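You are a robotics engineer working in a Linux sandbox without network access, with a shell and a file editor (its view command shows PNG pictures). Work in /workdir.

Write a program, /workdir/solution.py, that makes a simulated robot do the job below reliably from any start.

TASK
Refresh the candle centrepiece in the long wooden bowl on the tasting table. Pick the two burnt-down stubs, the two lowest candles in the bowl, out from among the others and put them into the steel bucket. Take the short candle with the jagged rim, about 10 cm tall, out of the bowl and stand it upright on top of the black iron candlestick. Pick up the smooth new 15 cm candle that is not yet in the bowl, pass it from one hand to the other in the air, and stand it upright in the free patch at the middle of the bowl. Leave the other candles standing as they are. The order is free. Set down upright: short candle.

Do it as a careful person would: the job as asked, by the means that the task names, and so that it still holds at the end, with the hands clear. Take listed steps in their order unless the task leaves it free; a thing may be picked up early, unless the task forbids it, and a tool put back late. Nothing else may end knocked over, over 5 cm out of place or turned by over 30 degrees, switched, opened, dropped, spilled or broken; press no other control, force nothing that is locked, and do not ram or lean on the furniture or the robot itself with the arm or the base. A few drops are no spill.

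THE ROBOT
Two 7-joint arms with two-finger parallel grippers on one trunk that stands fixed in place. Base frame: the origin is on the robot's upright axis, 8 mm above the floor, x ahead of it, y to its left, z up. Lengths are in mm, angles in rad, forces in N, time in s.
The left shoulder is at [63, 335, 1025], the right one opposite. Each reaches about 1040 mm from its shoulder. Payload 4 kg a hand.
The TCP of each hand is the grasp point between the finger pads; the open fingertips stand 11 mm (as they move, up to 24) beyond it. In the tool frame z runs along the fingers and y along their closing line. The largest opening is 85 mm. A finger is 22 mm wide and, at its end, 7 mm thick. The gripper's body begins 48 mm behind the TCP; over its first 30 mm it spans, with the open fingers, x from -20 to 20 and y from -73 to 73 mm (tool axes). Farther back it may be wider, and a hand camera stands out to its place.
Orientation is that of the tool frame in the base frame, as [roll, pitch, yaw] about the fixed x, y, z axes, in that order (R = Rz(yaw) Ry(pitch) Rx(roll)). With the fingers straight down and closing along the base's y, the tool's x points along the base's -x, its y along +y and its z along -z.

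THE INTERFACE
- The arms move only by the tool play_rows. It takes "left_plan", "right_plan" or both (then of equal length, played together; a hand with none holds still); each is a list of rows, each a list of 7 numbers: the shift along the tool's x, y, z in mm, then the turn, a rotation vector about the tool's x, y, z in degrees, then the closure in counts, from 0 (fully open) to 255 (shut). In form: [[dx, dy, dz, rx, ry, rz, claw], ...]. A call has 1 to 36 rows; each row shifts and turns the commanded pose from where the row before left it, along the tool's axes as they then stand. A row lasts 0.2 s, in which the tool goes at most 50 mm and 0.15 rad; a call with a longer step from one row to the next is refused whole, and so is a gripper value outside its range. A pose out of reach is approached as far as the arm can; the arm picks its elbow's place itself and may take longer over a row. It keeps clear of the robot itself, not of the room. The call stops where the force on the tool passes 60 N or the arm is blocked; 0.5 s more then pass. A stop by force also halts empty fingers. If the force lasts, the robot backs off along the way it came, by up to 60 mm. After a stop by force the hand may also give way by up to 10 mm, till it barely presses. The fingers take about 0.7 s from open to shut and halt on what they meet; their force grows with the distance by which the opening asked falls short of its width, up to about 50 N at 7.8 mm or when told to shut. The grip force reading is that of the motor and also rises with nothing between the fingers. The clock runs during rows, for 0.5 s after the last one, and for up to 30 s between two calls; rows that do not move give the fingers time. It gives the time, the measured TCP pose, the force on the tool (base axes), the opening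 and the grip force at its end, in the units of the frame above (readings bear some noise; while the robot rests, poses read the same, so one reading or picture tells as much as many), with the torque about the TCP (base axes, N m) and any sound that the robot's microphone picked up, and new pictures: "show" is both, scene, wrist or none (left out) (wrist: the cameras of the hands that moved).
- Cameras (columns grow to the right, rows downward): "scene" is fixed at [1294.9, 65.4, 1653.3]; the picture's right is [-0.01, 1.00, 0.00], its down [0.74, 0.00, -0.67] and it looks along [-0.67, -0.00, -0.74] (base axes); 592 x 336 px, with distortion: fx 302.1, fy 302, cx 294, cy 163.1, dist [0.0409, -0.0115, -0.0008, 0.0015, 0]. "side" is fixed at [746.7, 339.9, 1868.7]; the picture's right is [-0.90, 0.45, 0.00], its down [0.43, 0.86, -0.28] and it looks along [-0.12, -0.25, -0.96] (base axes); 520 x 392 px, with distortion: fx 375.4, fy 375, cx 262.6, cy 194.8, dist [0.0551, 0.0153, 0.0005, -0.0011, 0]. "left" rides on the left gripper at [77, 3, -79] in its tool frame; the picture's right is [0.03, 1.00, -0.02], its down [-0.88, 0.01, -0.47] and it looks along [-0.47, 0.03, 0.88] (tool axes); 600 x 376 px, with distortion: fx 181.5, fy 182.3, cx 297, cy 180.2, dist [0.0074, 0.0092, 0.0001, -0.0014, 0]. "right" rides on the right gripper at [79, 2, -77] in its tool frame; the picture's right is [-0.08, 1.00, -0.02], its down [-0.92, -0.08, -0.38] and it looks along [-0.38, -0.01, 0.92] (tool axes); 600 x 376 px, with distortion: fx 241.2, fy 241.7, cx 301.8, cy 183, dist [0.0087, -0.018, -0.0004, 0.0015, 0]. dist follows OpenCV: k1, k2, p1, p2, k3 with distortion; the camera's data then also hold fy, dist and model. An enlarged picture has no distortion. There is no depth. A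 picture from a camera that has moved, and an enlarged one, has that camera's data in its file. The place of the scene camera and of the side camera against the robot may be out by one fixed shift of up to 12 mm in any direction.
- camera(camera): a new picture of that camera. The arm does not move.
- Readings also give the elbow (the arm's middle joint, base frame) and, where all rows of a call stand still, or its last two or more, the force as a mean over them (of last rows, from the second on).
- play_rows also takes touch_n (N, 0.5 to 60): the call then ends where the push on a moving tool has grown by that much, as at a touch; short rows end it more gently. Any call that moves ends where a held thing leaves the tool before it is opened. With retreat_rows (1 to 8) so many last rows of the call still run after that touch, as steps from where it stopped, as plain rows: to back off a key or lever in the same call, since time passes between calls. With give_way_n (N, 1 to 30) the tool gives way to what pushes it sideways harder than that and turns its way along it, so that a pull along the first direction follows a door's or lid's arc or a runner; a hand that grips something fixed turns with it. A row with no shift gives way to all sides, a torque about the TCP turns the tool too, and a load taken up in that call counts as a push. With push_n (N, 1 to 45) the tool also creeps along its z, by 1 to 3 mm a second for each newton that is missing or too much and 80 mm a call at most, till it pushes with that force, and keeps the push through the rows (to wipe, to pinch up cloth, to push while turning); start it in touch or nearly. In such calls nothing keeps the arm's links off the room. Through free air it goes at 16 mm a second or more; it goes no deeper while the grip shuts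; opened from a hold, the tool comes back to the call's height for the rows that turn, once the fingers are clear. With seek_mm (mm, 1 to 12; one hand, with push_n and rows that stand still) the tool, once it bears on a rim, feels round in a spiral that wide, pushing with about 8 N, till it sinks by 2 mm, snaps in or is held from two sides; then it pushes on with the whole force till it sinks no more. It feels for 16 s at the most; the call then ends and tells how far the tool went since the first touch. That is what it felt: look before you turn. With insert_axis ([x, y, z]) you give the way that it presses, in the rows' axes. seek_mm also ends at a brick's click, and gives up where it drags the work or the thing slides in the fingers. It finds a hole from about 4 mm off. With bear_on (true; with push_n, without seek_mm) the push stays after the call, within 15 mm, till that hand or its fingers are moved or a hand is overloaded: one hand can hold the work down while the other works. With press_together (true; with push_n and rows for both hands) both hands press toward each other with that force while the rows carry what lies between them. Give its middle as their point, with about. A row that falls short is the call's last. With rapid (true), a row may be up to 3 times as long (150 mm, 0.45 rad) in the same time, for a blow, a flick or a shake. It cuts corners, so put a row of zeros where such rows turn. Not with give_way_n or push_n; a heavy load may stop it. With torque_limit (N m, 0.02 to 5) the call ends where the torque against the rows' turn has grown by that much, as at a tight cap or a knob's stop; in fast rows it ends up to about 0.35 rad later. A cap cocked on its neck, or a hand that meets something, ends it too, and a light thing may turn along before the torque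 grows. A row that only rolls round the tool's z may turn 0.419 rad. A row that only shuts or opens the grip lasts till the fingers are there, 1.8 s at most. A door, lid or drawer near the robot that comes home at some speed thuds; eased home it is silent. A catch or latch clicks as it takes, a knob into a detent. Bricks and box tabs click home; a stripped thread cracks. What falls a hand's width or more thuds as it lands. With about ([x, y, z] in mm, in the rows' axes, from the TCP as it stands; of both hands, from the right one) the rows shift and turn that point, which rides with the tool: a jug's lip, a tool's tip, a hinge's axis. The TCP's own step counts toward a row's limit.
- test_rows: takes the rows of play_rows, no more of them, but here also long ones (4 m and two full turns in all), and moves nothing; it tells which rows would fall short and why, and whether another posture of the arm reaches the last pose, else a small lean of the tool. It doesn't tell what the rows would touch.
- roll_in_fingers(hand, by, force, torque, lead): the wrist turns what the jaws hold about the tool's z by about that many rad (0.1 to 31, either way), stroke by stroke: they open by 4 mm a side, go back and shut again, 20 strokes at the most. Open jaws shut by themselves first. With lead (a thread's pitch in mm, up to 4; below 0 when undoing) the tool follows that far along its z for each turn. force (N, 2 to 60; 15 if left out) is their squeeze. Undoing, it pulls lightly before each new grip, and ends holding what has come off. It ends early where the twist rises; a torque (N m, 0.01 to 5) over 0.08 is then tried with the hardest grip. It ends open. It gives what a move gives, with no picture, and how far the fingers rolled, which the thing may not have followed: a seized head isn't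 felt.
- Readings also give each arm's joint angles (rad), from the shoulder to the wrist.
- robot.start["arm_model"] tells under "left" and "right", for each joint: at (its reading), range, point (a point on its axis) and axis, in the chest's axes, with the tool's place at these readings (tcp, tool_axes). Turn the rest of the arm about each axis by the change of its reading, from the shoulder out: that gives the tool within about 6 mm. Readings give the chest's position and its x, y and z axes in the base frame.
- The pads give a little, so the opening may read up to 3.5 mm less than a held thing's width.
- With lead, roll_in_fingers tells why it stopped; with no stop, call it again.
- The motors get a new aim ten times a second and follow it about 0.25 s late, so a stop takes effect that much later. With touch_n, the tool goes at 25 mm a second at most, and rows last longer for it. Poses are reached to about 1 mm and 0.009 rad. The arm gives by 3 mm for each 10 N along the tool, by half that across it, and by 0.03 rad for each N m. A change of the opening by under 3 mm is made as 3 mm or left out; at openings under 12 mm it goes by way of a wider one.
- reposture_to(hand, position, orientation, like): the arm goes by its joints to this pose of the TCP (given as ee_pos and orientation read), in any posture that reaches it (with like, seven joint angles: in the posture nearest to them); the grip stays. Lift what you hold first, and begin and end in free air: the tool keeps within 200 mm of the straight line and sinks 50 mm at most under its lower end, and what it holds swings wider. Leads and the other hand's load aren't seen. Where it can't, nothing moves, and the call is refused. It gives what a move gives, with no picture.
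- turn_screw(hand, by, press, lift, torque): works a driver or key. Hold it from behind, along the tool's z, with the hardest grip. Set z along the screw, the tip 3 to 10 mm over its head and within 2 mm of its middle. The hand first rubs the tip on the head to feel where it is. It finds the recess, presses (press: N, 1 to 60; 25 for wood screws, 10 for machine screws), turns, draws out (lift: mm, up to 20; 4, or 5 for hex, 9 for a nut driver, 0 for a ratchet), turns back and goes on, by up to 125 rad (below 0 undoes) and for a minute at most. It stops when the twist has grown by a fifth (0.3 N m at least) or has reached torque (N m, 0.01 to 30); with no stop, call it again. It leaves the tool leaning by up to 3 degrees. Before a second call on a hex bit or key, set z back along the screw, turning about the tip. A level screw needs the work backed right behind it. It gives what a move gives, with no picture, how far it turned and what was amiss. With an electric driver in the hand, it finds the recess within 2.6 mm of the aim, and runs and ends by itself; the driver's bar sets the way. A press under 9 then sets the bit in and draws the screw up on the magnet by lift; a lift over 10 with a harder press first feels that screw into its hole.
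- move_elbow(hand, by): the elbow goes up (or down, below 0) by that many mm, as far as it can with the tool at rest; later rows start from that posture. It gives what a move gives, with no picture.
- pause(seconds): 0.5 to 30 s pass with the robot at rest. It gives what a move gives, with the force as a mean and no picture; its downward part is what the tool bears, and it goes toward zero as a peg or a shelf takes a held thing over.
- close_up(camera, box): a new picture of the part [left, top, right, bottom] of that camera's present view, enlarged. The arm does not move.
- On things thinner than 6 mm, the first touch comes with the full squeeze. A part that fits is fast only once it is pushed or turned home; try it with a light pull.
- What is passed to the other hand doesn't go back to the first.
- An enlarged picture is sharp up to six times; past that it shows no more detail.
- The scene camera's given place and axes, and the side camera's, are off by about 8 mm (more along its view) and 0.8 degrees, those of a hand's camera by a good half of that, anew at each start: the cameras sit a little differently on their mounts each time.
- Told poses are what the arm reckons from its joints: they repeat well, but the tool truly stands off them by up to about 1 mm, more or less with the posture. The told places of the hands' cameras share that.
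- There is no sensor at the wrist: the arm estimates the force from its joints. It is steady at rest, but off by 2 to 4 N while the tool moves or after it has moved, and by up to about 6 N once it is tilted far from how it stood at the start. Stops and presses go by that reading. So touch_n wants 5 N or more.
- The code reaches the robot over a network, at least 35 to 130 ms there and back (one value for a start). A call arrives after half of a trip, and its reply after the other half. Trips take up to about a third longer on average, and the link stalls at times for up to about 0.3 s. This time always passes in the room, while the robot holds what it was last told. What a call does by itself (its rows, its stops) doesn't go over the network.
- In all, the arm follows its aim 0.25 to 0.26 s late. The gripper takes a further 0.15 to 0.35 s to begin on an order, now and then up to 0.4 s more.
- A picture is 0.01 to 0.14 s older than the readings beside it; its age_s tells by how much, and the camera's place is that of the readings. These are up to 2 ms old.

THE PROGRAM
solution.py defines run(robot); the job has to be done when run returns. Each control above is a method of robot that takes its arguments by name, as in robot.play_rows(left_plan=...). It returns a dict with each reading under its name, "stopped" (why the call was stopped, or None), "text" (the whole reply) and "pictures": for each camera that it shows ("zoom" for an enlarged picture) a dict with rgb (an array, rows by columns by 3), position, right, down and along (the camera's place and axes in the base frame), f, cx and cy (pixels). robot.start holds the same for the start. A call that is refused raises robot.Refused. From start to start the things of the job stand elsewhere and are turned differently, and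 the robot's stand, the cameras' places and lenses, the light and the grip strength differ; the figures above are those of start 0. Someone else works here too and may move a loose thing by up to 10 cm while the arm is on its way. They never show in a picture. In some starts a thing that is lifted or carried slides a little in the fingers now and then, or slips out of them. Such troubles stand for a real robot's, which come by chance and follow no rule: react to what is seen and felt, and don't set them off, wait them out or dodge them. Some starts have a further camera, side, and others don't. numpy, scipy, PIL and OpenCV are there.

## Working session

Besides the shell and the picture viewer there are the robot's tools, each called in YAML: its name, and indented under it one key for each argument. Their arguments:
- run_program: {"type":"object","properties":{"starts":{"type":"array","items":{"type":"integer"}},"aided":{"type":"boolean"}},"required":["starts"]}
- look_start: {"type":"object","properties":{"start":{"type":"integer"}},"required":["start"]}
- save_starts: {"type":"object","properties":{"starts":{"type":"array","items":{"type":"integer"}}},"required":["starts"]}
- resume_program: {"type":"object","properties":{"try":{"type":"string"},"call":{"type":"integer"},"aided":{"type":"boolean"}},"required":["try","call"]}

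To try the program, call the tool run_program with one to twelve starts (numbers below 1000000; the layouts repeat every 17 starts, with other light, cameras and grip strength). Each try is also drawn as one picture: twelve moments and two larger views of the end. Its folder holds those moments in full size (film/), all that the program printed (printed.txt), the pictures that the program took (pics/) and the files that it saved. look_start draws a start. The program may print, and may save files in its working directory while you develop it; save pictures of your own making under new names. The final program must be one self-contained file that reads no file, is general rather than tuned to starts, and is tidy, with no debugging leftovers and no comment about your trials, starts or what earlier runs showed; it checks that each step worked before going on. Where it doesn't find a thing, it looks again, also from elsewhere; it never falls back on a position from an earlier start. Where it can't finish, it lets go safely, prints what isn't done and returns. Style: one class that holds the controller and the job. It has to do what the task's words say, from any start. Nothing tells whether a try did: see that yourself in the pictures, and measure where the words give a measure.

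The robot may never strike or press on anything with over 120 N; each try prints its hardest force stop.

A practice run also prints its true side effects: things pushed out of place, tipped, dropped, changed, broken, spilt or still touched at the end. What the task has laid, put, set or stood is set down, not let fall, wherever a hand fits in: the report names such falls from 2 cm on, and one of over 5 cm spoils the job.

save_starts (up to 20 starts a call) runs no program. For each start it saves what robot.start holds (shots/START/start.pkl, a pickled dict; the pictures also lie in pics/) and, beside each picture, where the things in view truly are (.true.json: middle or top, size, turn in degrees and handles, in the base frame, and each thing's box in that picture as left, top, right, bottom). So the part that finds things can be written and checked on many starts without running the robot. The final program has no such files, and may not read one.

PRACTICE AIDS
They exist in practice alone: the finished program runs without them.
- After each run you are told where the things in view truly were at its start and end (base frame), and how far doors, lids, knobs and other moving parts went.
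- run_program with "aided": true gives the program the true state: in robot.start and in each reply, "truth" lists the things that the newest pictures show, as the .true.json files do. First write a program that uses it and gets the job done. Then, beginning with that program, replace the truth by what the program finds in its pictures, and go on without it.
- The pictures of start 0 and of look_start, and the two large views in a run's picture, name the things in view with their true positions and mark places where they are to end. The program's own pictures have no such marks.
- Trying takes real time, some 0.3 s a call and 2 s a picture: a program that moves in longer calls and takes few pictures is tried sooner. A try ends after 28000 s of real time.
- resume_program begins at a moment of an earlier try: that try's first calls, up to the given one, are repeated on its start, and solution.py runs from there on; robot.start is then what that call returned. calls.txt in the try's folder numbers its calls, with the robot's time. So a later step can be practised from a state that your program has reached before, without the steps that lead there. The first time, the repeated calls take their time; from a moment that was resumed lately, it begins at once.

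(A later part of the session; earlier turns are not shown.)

View /workdir/runs/026_start2012/film.png

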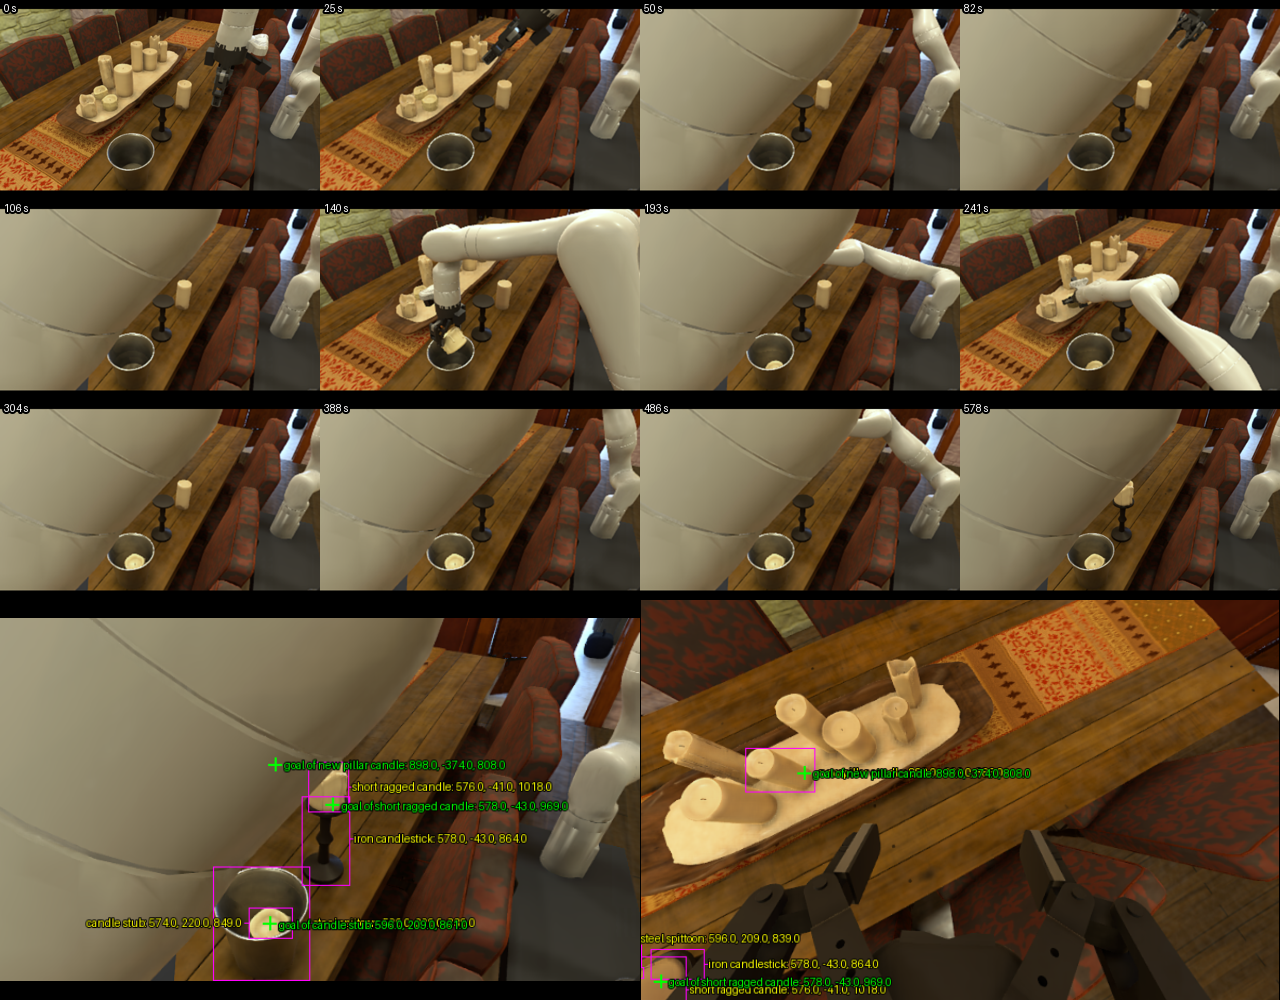

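View /workdir/runs/026_start2009/film.png

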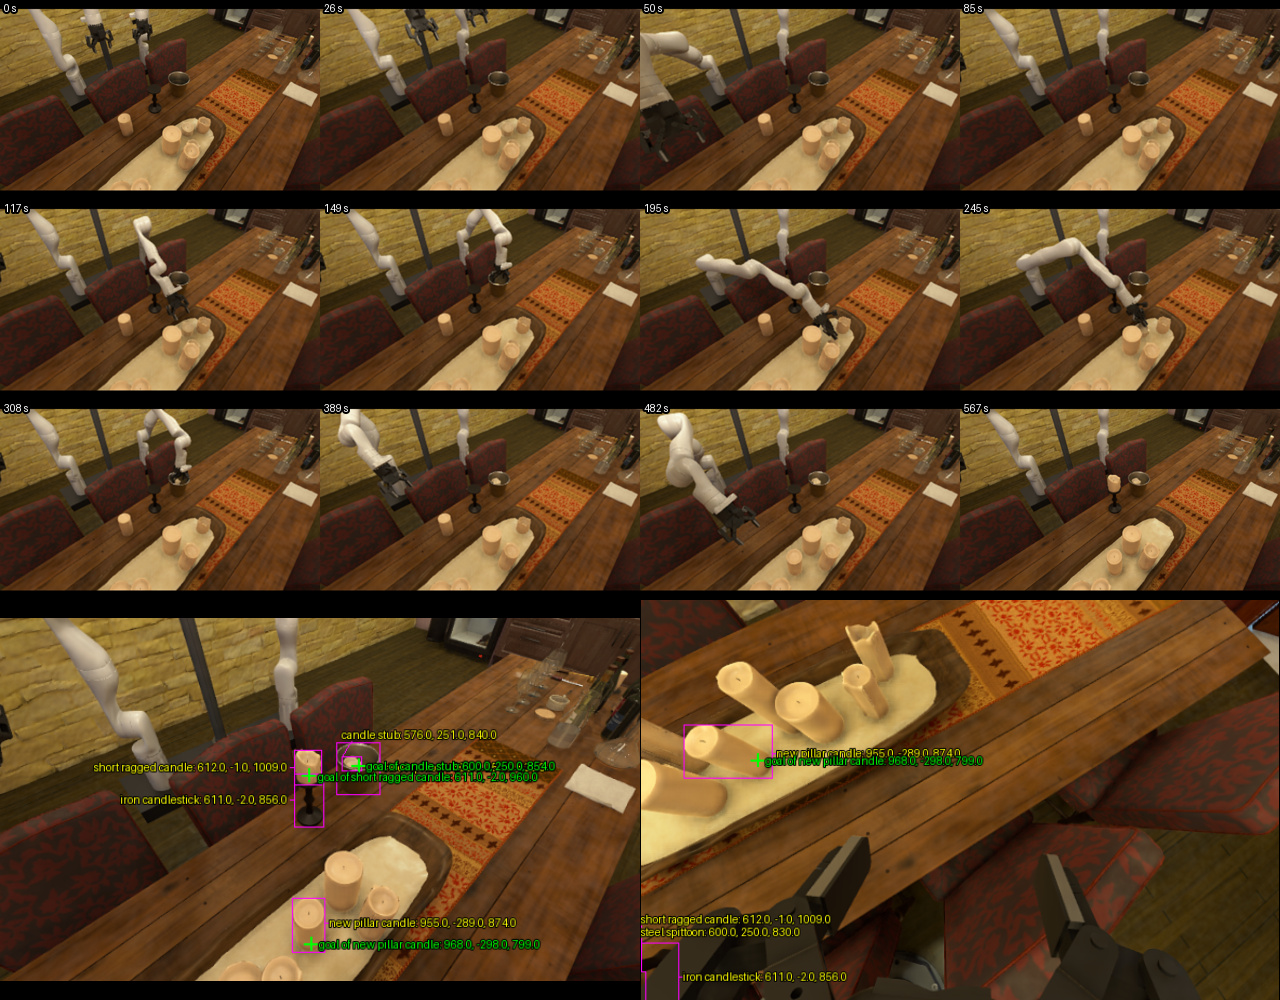

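run_program:
  starts: [2013,2014,2015,2016,2017,31415,27182,16180,14142,57721,69314,86602]

```text
start 2013: the program ran to its end; ended at 524 s after 276 calls; force stops 0; side effects: none; picture: runs/027_start2013/film.png
truly, at the start (base frame, mm): candle stub middle [884.0, 51.0, 845.0], turned -163.0 degrees; steel spittoon middle [602.0, 316.0, 846.0], turned 163.0 degrees; candle stub middle [990.0, 17.0, 841.0], turned 132.0 degrees; short ragged candle middle [928.0, 144.0, 867.0], turned 152.0 degrees; iron candlestick middle [587.0, 76.0, 871.0], turned -161.0 degrees; new pillar candle middle [599.0, -192.0, 844.0], turned 166.0 degrees; dough bowl's middle top [930.0, -236.0, 814.0], turned 180.0 degrees
truly, at the end (base frame, mm): candle stub middle [585.0, 318.0, 803.0], turned -172.0 degrees; steel spittoon middle [598.0, 316.0, 846.0], turned 163.0 degrees; candle stub middle [579.0, 320.0, 858.0], turned 153.0 degrees; short ragged candle middle [586.0, 77.0, 1025.0], turned 134.0 degrees; iron candlestick middle [587.0, 76.0, 871.0], turned -161.0 degrees; new pillar candle middle [922.0, -226.0, 890.0], turned 96.0 degrees; dough bowl's middle top [930.0, -236.0, 814.0], turned 180.0 degrees
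Done: put the first stub into the bucket.
Done: put the second stub into the bucket.
Done: stand the new candle in the bowl's middle.
Done: stand the jagged candle on the candlestick.

start 2014: the program ran to its end; ended at 488 s after 251 calls; force stops 0; side effects: none; picture: runs/027_start2014/film.png
truly, at the start (base frame, mm): candle stub middle [893.0, 334.0, 833.0], turned -159.0 degrees; steel spittoon middle [588.0, 568.0, 834.0], turned 176.0 degrees; candle stub middle [1004.0, 282.0, 829.0], turned -124.0 degrees; short ragged candle middle [937.0, 427.0, 855.0], turned 138.0 degrees; iron candlestick middle [604.0, 326.0, 860.0], turned -172.0 degrees; new pillar candle middle [617.0, 67.0, 833.0], turned 164.0 degrees; dough bowl's middle top [966.0, 46.0, 803.0], turned -176.0 degrees
truly, at the end (base frame, mm): candle stub middle [575.0, 571.0, 792.0], turned 178.0 degrees; steel spittoon middle [587.0, 568.0, 834.0], turned 175.0 degrees; candle stub middle [563.0, 561.0, 845.0], turned -89.0 degrees; short ragged candle middle [604.0, 329.0, 1013.0], turned 143.0 degrees; iron candlestick middle [604.0, 326.0, 860.0], turned -172.0 degrees; new pillar candle middle [923.0, 62.0, 878.0], turned -130.0 degrees; dough bowl's middle top [966.0, 46.0, 803.0], turned -176.0 degrees
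Done: put the first stub into the bucket.
Done: put the second stub into the bucket.
Done: stand the new candle in the bowl's middle.
Done: stand the jagged candle on the candlestick.

start 2015: the program ran to its end; ended at 602 s after 318 calls; force stops 0; side effects: none; picture: runs/027_start2015/film.png
truly, at the start (base frame, mm): candle stub middle [912.0, -302.0, 836.0], turned 108.0 degrees; steel spittoon middle [650.0, 11.0, 837.0], turned -169.0 degrees; candle stub middle [1002.0, -351.0, 832.0], turned -140.0 degrees; short ragged candle middle [965.0, -219.0, 858.0], turned 144.0 degrees; iron candlestick middle [631.0, -268.0, 862.0], turned -179.0 degrees; new pillar candle middle [589.0, -525.0, 836.0], turned 172.0 degrees; dough bowl's middle top [926.0, -596.0, 806.0], turned 175.0 degrees
truly, at the end (base frame, mm): candle stub middle [652.0, 6.0, 795.0], turned 139.0 degrees; steel spittoon middle [650.0, 12.0, 837.0], turned -169.0 degrees; candle stub middle [628.0, 8.0, 848.0], turned -88.0 degrees; short ragged candle middle [631.0, -266.0, 1016.0], turned 170.0 degrees; iron candlestick middle [631.0, -268.0, 862.0], turned -179.0 degrees; new pillar candle middle [924.0, -585.0, 881.0], turned 93.0 degrees; dough bowl's middle top [926.0, -596.0, 806.0], turned 175.0 degrees
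Done: put the first stub into the bucket.
Trouble while trying to put the second stub into the bucket: the stub slipped out of the right hand.
Done: put the second stub into the bucket.
Done: stand the new candle in the bowl's middle.
Done: stand the jagged candle on the candlestick.

start 2016: the program ran to its end; ended at 491 s after 249 calls; force stops 0; side effects: none; picture: runs/027_start2016/film.png
truly, at the start (base frame, mm): candle stub middle [888.0, -111.0, 835.0], turned -156.0 degrees; steel spittoon middle [627.0, 206.0, 836.0], turned -178.0 degrees; candle stub middle [978.0, -183.0, 831.0], turned 69.0 degrees; short ragged candle middle [957.0, -34.0, 857.0], turned 146.0 degrees; iron candlestick middle [591.0, -83.0, 861.0], turned -173.0 degrees; new pillar candle middle [574.0, -331.0, 835.0], turned 169.0 degrees; dough bowl's middle top [914.0, -414.0, 805.0], turned 175.0 degrees
truly, at the end (base frame, mm): candle stub middle [615.0, 214.0, 794.0], turned -153.0 degrees; steel spittoon middle [626.0, 206.0, 836.0], turned -178.0 degrees; candle stub middle [605.0, 217.0, 846.0], turned 85.0 degrees; short ragged candle middle [589.0, -85.0, 1015.0], turned 144.0 degrees; iron candlestick middle [591.0, -83.0, 861.0], turned -173.0 degrees; new pillar candle middle [905.0, -403.0, 880.0], turned 96.0 degrees; dough bowl's middle top [914.0, -414.0, 805.0], turned 175.0 degrees
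Done: put the first stub into the bucket.
Done: put the second stub into the bucket.
Done: stand the new candle in the bowl's middle.
Done: stand the jagged candle on the candlestick.

start 2017: the program ran to its end; ended at 478 s after 248 calls; force stops 0; side effects: none; picture: runs/027_start2017/film.png
truly, at the start (base frame, mm): candle stub middle [880.0, 168.0, 830.0], turned -162.0 degrees; steel spittoon middle [595.0, 413.0, 831.0], turned -170.0 degrees; candle stub middle [976.0, 122.0, 826.0], turned -168.0 degrees; short ragged candle middle [926.0, 249.0, 852.0], turned 80.0 degrees; iron candlestick middle [591.0, 167.0, 857.0], turned -165.0 degrees; new pillar candle middle [590.0, -88.0, 830.0], turned -169.0 degrees; dough bowl's middle top [938.0, -133.0, 800.0], turned -178.0 degrees
truly, at the end (base frame, mm): candle stub middle [576.0, 411.0, 789.0], turned -165.0 degrees; steel spittoon middle [593.0, 412.0, 831.0], turned -170.0 degrees; candle stub middle [581.0, 415.0, 842.0], turned -144.0 degrees; short ragged candle middle [589.0, 166.0, 1010.0], turned 67.0 degrees; iron candlestick middle [591.0, 167.0, 857.0], turned -165.0 degrees; new pillar candle middle [925.0, -124.0, 875.0], turned 122.0 degrees; dough bowl's middle top [938.0, -133.0, 800.0], turned -178.0 degrees
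Done: put the first stub into the bucket.
Done: put the second stub into the bucket.
Done: stand the new candle in the bowl's middle.
Done: stand the jagged candle on the candlestick.

start 31415: the program ran to its end; ended at 532 s after 295 calls; force stops 0; side effects: none; picture: runs/027_start31415/film.png
truly, at the start (base frame, mm): candle stub middle [924.0, -175.0, 837.0], turned -162.0 degrees; steel spittoon middle [659.0, 112.0, 838.0], turned -179.0 degrees; candle stub middle [1003.0, -228.0, 833.0], turned -111.0 degrees; short ragged candle middle [982.0, -88.0, 859.0], turned 123.0 degrees; iron candlestick middle [614.0, -150.0, 863.0], turned -178.0 degrees; new pillar candle middle [604.0, -409.0, 837.0], turned -177.0 degrees; dough bowl's middle top [944.0, -473.0, 807.0], turned 177.0 degrees
truly, at the end (base frame, mm): candle stub middle [641.0, 106.0, 796.0], turned -143.0 degrees; steel spittoon middle [658.0, 112.0, 838.0], turned -179.0 degrees; candle stub middle [648.0, 112.0, 848.0], turned -74.0 degrees; short ragged candle middle [616.0, -147.0, 1017.0], turned 109.0 degrees; iron candlestick middle [614.0, -150.0, 863.0], turned -178.0 degrees; new pillar candle middle [938.0, -461.0, 882.0], turned 115.0 degrees; dough bowl's middle top [944.0, -473.0, 807.0], turned 177.0 degrees
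Done: put the first stub into the bucket.
Done: put the second stub into the bucket.
Trouble while trying to stand the new candle in the bowl's middle: the new candle slipped out of the left hand.
Done: stand the new candle in the bowl's middle.
Done: stand the jagged candle on the candlestick.

start 27182: the program ran to its end; ended at 499 s after 275 calls; force stops 0; side effects: none; picture: runs/027_start27182/film.png
truly, at the start (base frame, mm): candle stub middle [924.0, -175.0, 837.0], turned -162.0 degrees; steel spittoon middle [659.0, 112.0, 838.0], turned -179.0 degrees; candle stub middle [1003.0, -228.0, 833.0], turned -111.0 degrees; short ragged candle middle [982.0, -88.0, 859.0], turned 123.0 degrees; iron candlestick middle [614.0, -150.0, 863.0], turned -178.0 degrees; new pillar candle middle [604.0, -409.0, 837.0], turned -177.0 degrees; dough bowl's middle top [944.0, -473.0, 807.0], turned 177.0 degrees
truly, at the end (base frame, mm): candle stub middle [657.0, 114.0, 796.0], turned -127.0 degrees; steel spittoon middle [659.0, 112.0, 838.0], turned -179.0 degrees; candle stub middle [645.0, 95.0, 848.0], turned -67.0 degrees; short ragged candle middle [614.0, -146.0, 1017.0], turned 110.0 degrees; iron candlestick middle [614.0, -150.0, 863.0], turned -178.0 degrees; new pillar candle middle [937.0, -462.0, 882.0], turned 109.0 degrees; dough bowl's middle top [944.0, -473.0, 807.0], turned 177.0 degrees
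Done: put the first stub into the bucket.
Done: put the second stub into the bucket.
Done: stand the new candle in the bowl's middle.
Done: stand the jagged candle on the candlestick.

start 16180: the program ran to its end; ended at 512 s after 268 calls; force stops 0; side effects: none; picture: runs/027_start16180/film.png
truly, at the start (base frame, mm): candle stub middle [881.0, 119.0, 833.0], turned 95.0 degrees; steel spittoon middle [603.0, 395.0, 834.0], turned 162.0 degrees; candle stub middle [976.0, 59.0, 829.0], turned 137.0 degrees; short ragged candle middle [925.0, 207.0, 855.0], turned -163.0 degrees; iron candlestick middle [596.0, 134.0, 859.0], turned -167.0 degrees; new pillar candle middle [585.0, -130.0, 833.0], turned -176.0 degrees; dough bowl's middle top [929.0, -171.0, 803.0], turned -179.0 degrees
truly, at the end (base frame, mm): candle stub middle [586.0, 394.0, 792.0], turned 96.0 degrees; steel spittoon middle [602.0, 395.0, 834.0], turned 162.0 degrees; candle stub middle [607.0, 402.0, 843.0], turned 169.0 degrees; short ragged candle middle [590.0, 132.0, 1013.0], turned -175.0 degrees; iron candlestick middle [596.0, 134.0, 859.0], turned -167.0 degrees; new pillar candle middle [917.0, -160.0, 878.0], turned 116.0 degrees; dough bowl's middle top [929.0, -171.0, 803.0], turned -179.0 degrees
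Done: put the first stub into the bucket.
Done: put the second stub into the bucket.
Done: stand the new candle in the bowl's middle.
Done: stand the jagged candle on the candlestick.

start 14142: the program ran to its end; ended at 512 s after 270 calls; force stops 0; side effects: none; picture: runs/027_start14142/film.png
truly, at the start (base frame, mm): candle stub middle [891.0, -76.0, 841.0], turned 142.0 degrees; steel spittoon middle [589.0, 231.0, 842.0], turned -179.0 degrees; candle stub middle [978.0, -121.0, 837.0], turned -100.0 degrees; short ragged candle middle [948.0, 16.0, 863.0], turned -172.0 degrees; iron candlestick middle [592.0, -34.0, 867.0], turned 172.0 degrees; new pillar candle middle [567.0, -297.0, 841.0], turned -169.0 degrees; dough bowl's middle top [910.0, -362.0, 811.0], turned 176.0 degrees
truly, at the end (base frame, mm): candle stub middle [577.0, 231.0, 800.0], turned 139.0 degrees; steel spittoon middle [589.0, 231.0, 842.0], turned -179.0 degrees; candle stub middle [566.0, 231.0, 852.0], turned -55.0 degrees; short ragged candle middle [590.0, -36.0, 1021.0], turned -173.0 degrees; iron candlestick middle [592.0, -34.0, 867.0], turned 172.0 degrees; new pillar candle middle [902.0, -351.0, 886.0], turned 121.0 degrees; dough bowl's middle top [910.0, -362.0, 811.0], turned 176.0 degrees
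Done: put the first stub into the bucket.
Done: put the second stub into the bucket.
Done: stand the new candle in the bowl's middle.
Done: stand the jagged candle on the candlestick.

start 57721: the program ran to its end; ended at 544 s after 278 calls; force stops 0; side effects: none; picture: runs/027_start57721/film.png
truly, at the start (base frame, mm): candle stub middle [874.0, -74.0, 838.0], turned 97.0 degrees; steel spittoon middle [596.0, 210.0, 839.0], turned 175.0 degrees; candle stub middle [976.0, -134.0, 834.0], turned -169.0 degrees; short ragged candle middle [936.0, 13.0, 861.0], turned 175.0 degrees; iron candlestick middle [578.0, -43.0, 864.0], turned -174.0 degrees; new pillar candle middle [558.0, -297.0, 838.0], turned 161.0 degrees; dough bowl's middle top [898.0, -374.0, 808.0], turned 175.0 degrees
truly, at the end (base frame, mm): candle stub middle [583.0, 213.0, 797.0], turned 135.0 degrees; steel spittoon middle [593.0, 210.0, 839.0], turned 175.0 degrees; candle stub middle [569.0, 218.0, 849.0], turned -142.0 degrees; short ragged candle middle [574.0, -39.0, 1018.0], turned 178.0 degrees; iron candlestick middle [578.0, -43.0, 864.0], turned -174.0 degrees; new pillar candle middle [885.0, -363.0, 883.0], turned 86.0 degrees; dough bowl's middle top [898.0, -374.0, 808.0], turned 175.0 degrees
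Done: put the first stub into the bucket.
Done: put the second stub into the bucket.
Trouble while trying to stand the new candle in the bowl's middle: the new candle slipped out of the left hand.
Done: stand the new candle in the bowl's middle.
Done: stand the jagged candle on the candlestick.

start 69314: the program ran to its end; ended at 516 s after 275 calls; force stops 0; side effects: none; picture: runs/027_start69314/film.png
truly, at the start (base frame, mm): candle stub middle [909.0, 120.0, 834.0], turned 164.0 degrees; steel spittoon middle [615.0, 384.0, 835.0], turned 171.0 degrees; candle stub middle [1007.0, 55.0, 830.0], turned 175.0 degrees; short ragged candle middle [973.0, 191.0, 856.0], turned 144.0 degrees; iron candlestick middle [617.0, 113.0, 860.0], turned 180.0 degrees; new pillar candle middle [614.0, -140.0, 833.0], turned 174.0 degrees; dough bowl's middle top [950.0, -190.0, 803.0], turned 179.0 degrees
truly, at the end (base frame, mm): candle stub middle [605.0, 383.0, 792.0], turned 145.0 degrees; steel spittoon middle [615.0, 384.0, 835.0], turned 171.0 degrees; candle stub middle [593.0, 399.0, 845.0], turned -177.0 degrees; short ragged candle middle [617.0, 115.0, 1014.0], turned 127.0 degrees; iron candlestick middle [617.0, 113.0, 860.0], turned 180.0 degrees; new pillar candle middle [943.0, -180.0, 879.0], turned 104.0 degrees; dough bowl's middle top [950.0, -190.0, 803.0], turned 179.0 degrees
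Done: put the first stub into the bucket.
Done: put the second stub into the bucket.
Done: stand the new candle in the bowl's middle.
Done: stand the jagged candle on the candlestick.

start 86602: the program ran to its end; ended at 548 s after 280 calls; force stops 0; side effects: none; picture: runs/027_start86602/film.png
truly, at the start (base frame, mm): candle stub middle [887.0, 19.0, 841.0], turned 151.0 degrees; steel spittoon middle [636.0, 283.0, 842.0], turned 160.0 degrees; candle stub middle [982.0, -57.0, 837.0], turned 133.0 degrees; short ragged candle middle [939.0, 91.0, 863.0], turned 117.0 degrees; iron candlestick middle [591.0, 38.0, 867.0], turned 168.0 degrees; new pillar candle middle [592.0, -230.0, 841.0], turned 161.0 degrees; dough bowl's middle top [924.0, -285.0, 811.0], turned 178.0 degrees
truly, at the end (base frame, mm): candle stub middle [625.0, 278.0, 800.0], turned 144.0 degrees; steel spittoon middle [637.0, 283.0, 842.0], turned 160.0 degrees; candle stub middle [618.0, 302.0, 851.0], turned 169.0 degrees; short ragged candle middle [592.0, 38.0, 1021.0], turned 122.0 degrees; iron candlestick middle [591.0, 38.0, 867.0], turned 168.0 degrees; new pillar candle middle [916.0, -275.0, 886.0], turned 91.0 degrees; dough bowl's middle top [924.0, -285.0, 811.0], turned 178.0 degrees
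Done: put the first stub into the bucket.
Done: put the second stub into the bucket.
Done: stand the new candle in the bowl's middle.
Done: stand the jagged candle on the candlestick.
```

View /workdir/runs/027_start2014/film.png

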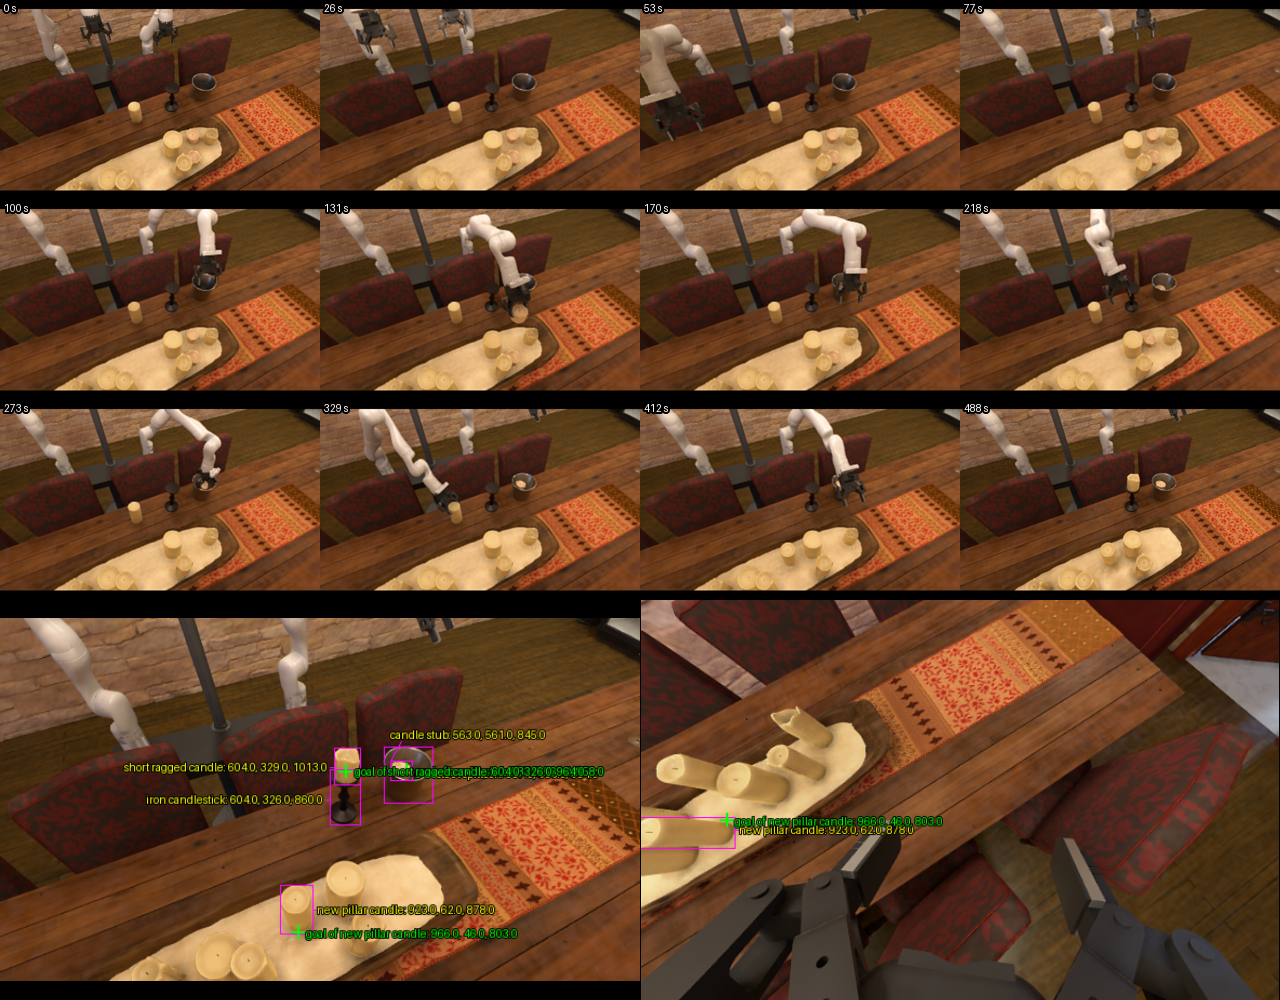

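```bash
cd /workdir && md5sum solution.py && grep -c "^Done" runs/02[67]_*/printed.txt | cut -d: -f2 | sort | uniq -c; grep -v "^Done" runs/02[67]_*/printed.txt; grep -il "thud" runs/02[67]_*/calls.txt | wc -l; python3 - <<'EOF'
import glob,cv2,numpy as np
ims=[]
for f in sorted(glob.glob('/workdir/runs/027_*/film.png')):
    im=cv2.imread(f)[600:]; im=cv2.resize(im,(960,300)); cv2.putText(im,f.split('/')[-2][4:],(5,20),0,0.7,(255,255,255),2); ims.append(im)
cv2.imwrite('/workdir/v/ends027.png',np.vstack([np.hstack(ims[i:i+2]) for i in range(0,12,2)]))
EOF
```

```text
a744da9025391df895aff00494d9bd47  solution.py
     24 4
runs/026_start2009/printed.txt:Trouble while trying to stand the new candle in the bowl's middle: the new candle slipped out of the left hand.
runs/026_start2012/printed.txt:Trouble while trying to stand the jagged candle on the candlestick: the jagged candle slipped out of the right hand.
runs/026_start2012/printed.txt:Trouble while trying to stand the jagged candle on the candlestick: the jagged candle slipped out of the right hand.
runs/027_start2015/printed.txt:Trouble while trying to put the second stub into the bucket: the stub slipped out of the right hand.
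runs/027_start31415/printed.txt:Trouble while trying to stand the new candle in the bowl's middle: the new candle slipped out of the left hand.
runs/027_start57721/printed.txt:Trouble while trying to stand the new candle in the bowl's middle: the new candle slipped out of the left hand.
0
```

View /workdir/v/ends027.png

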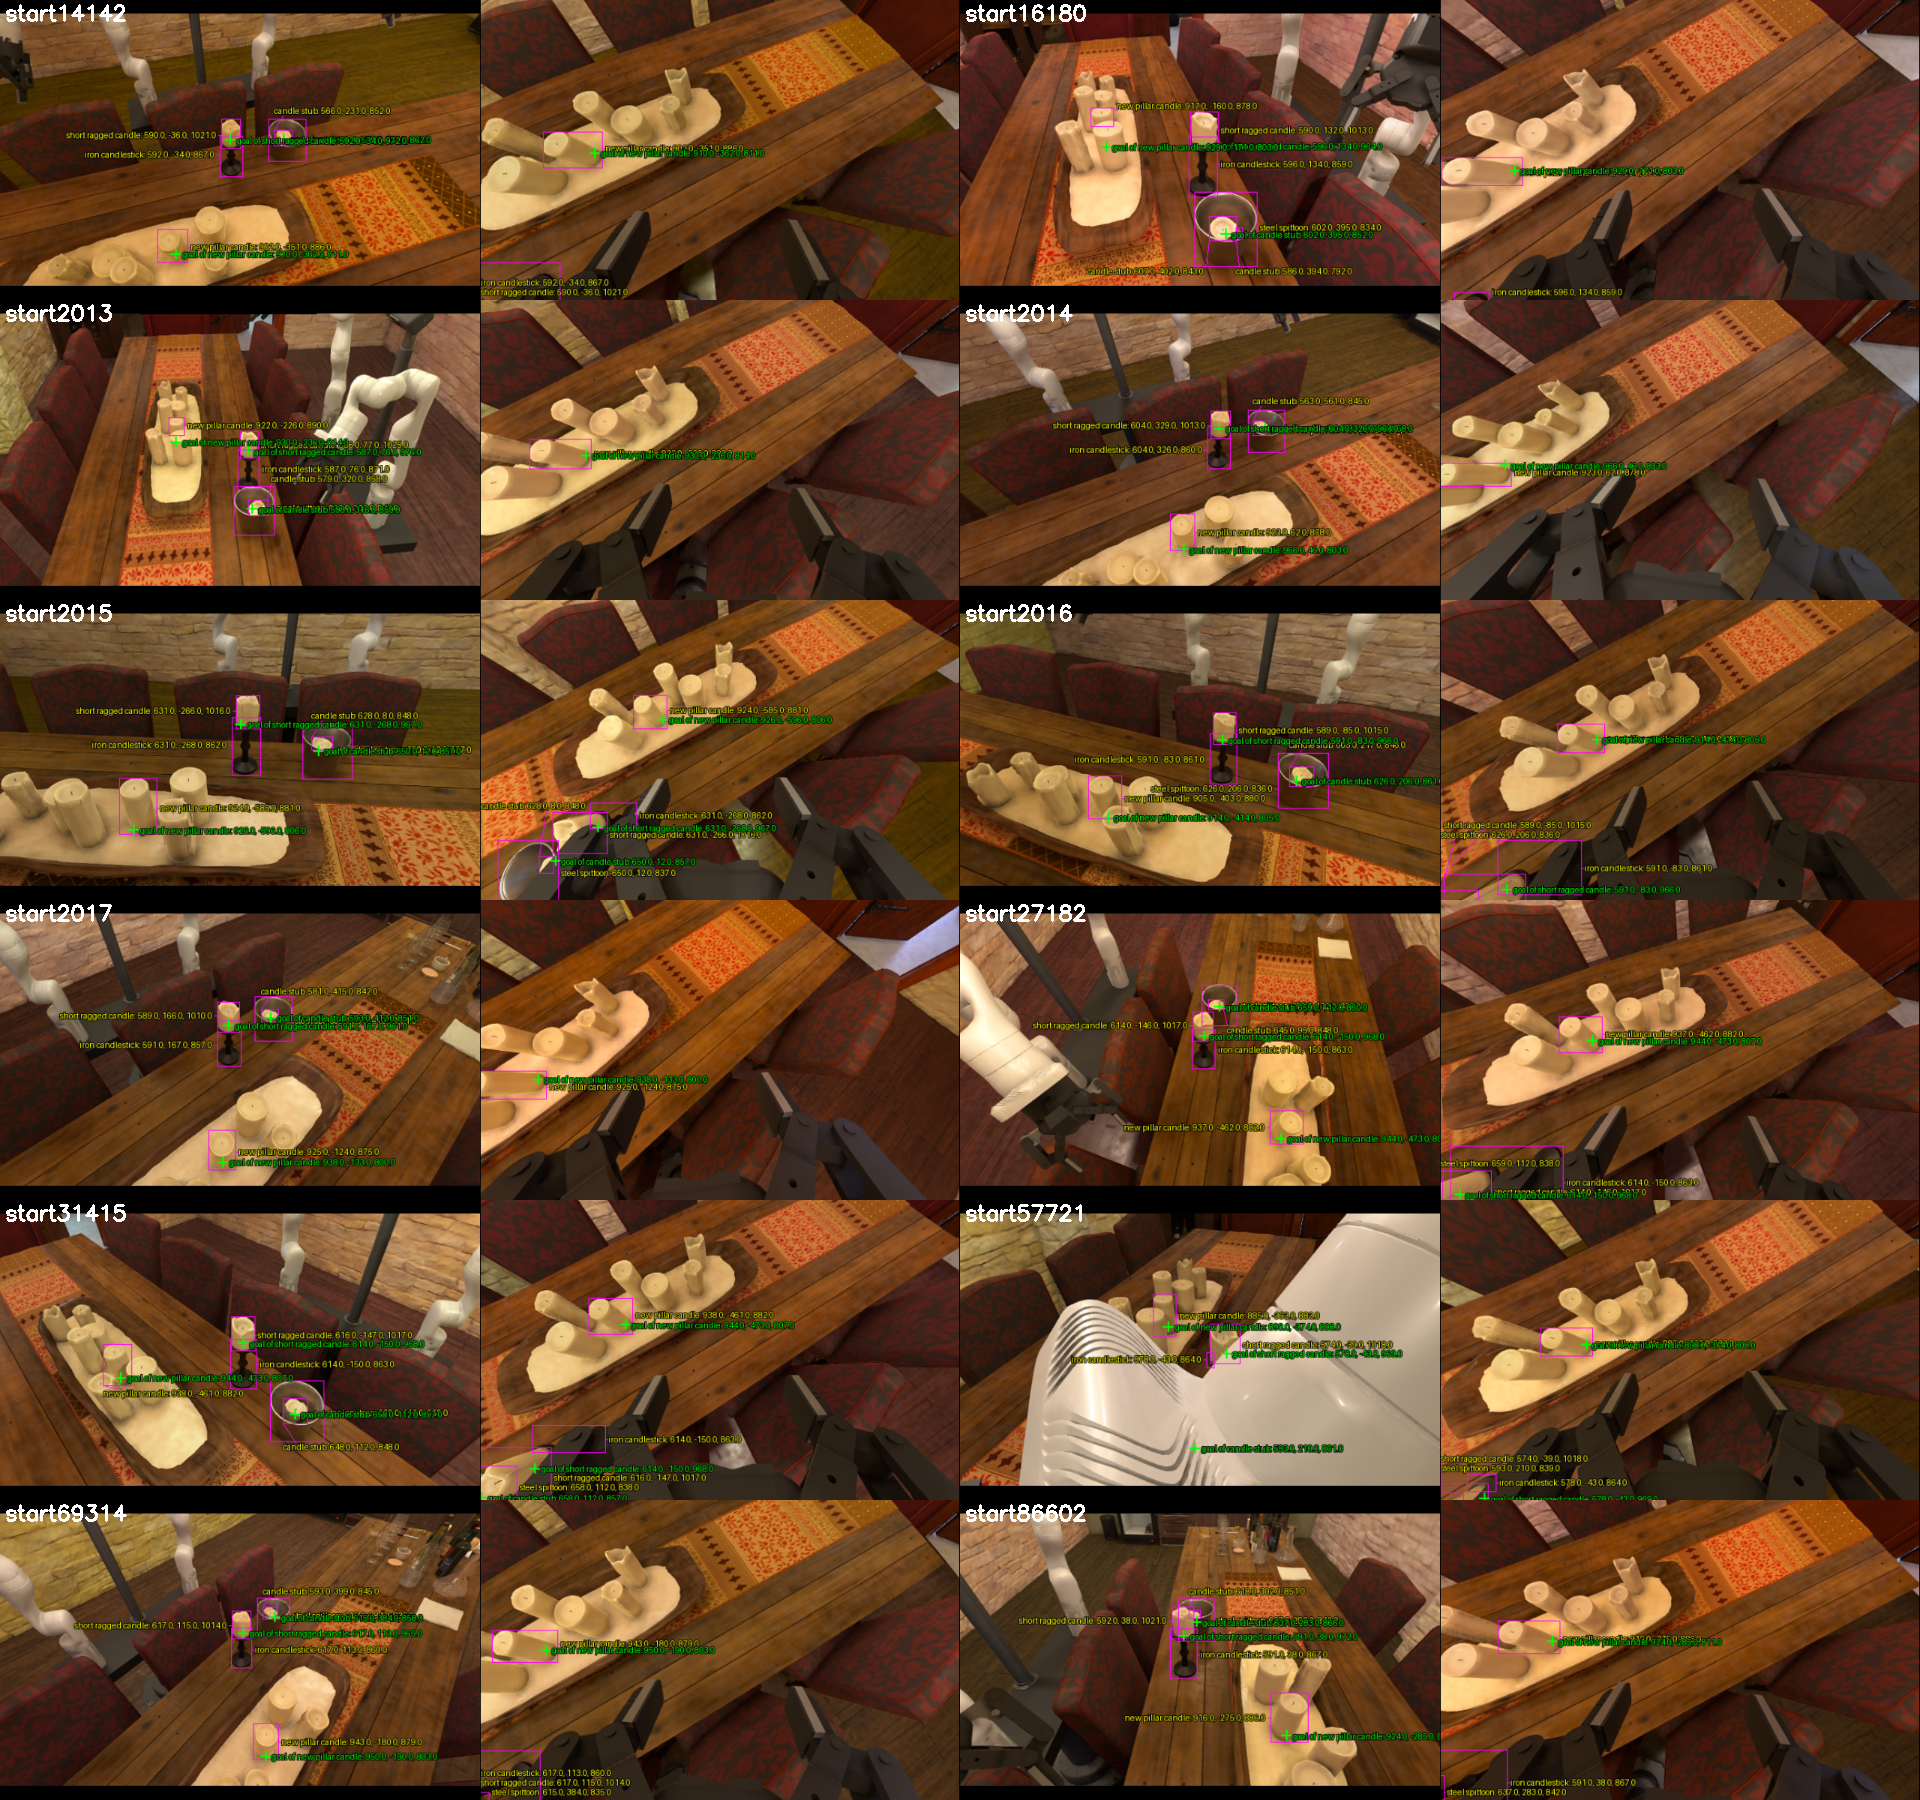

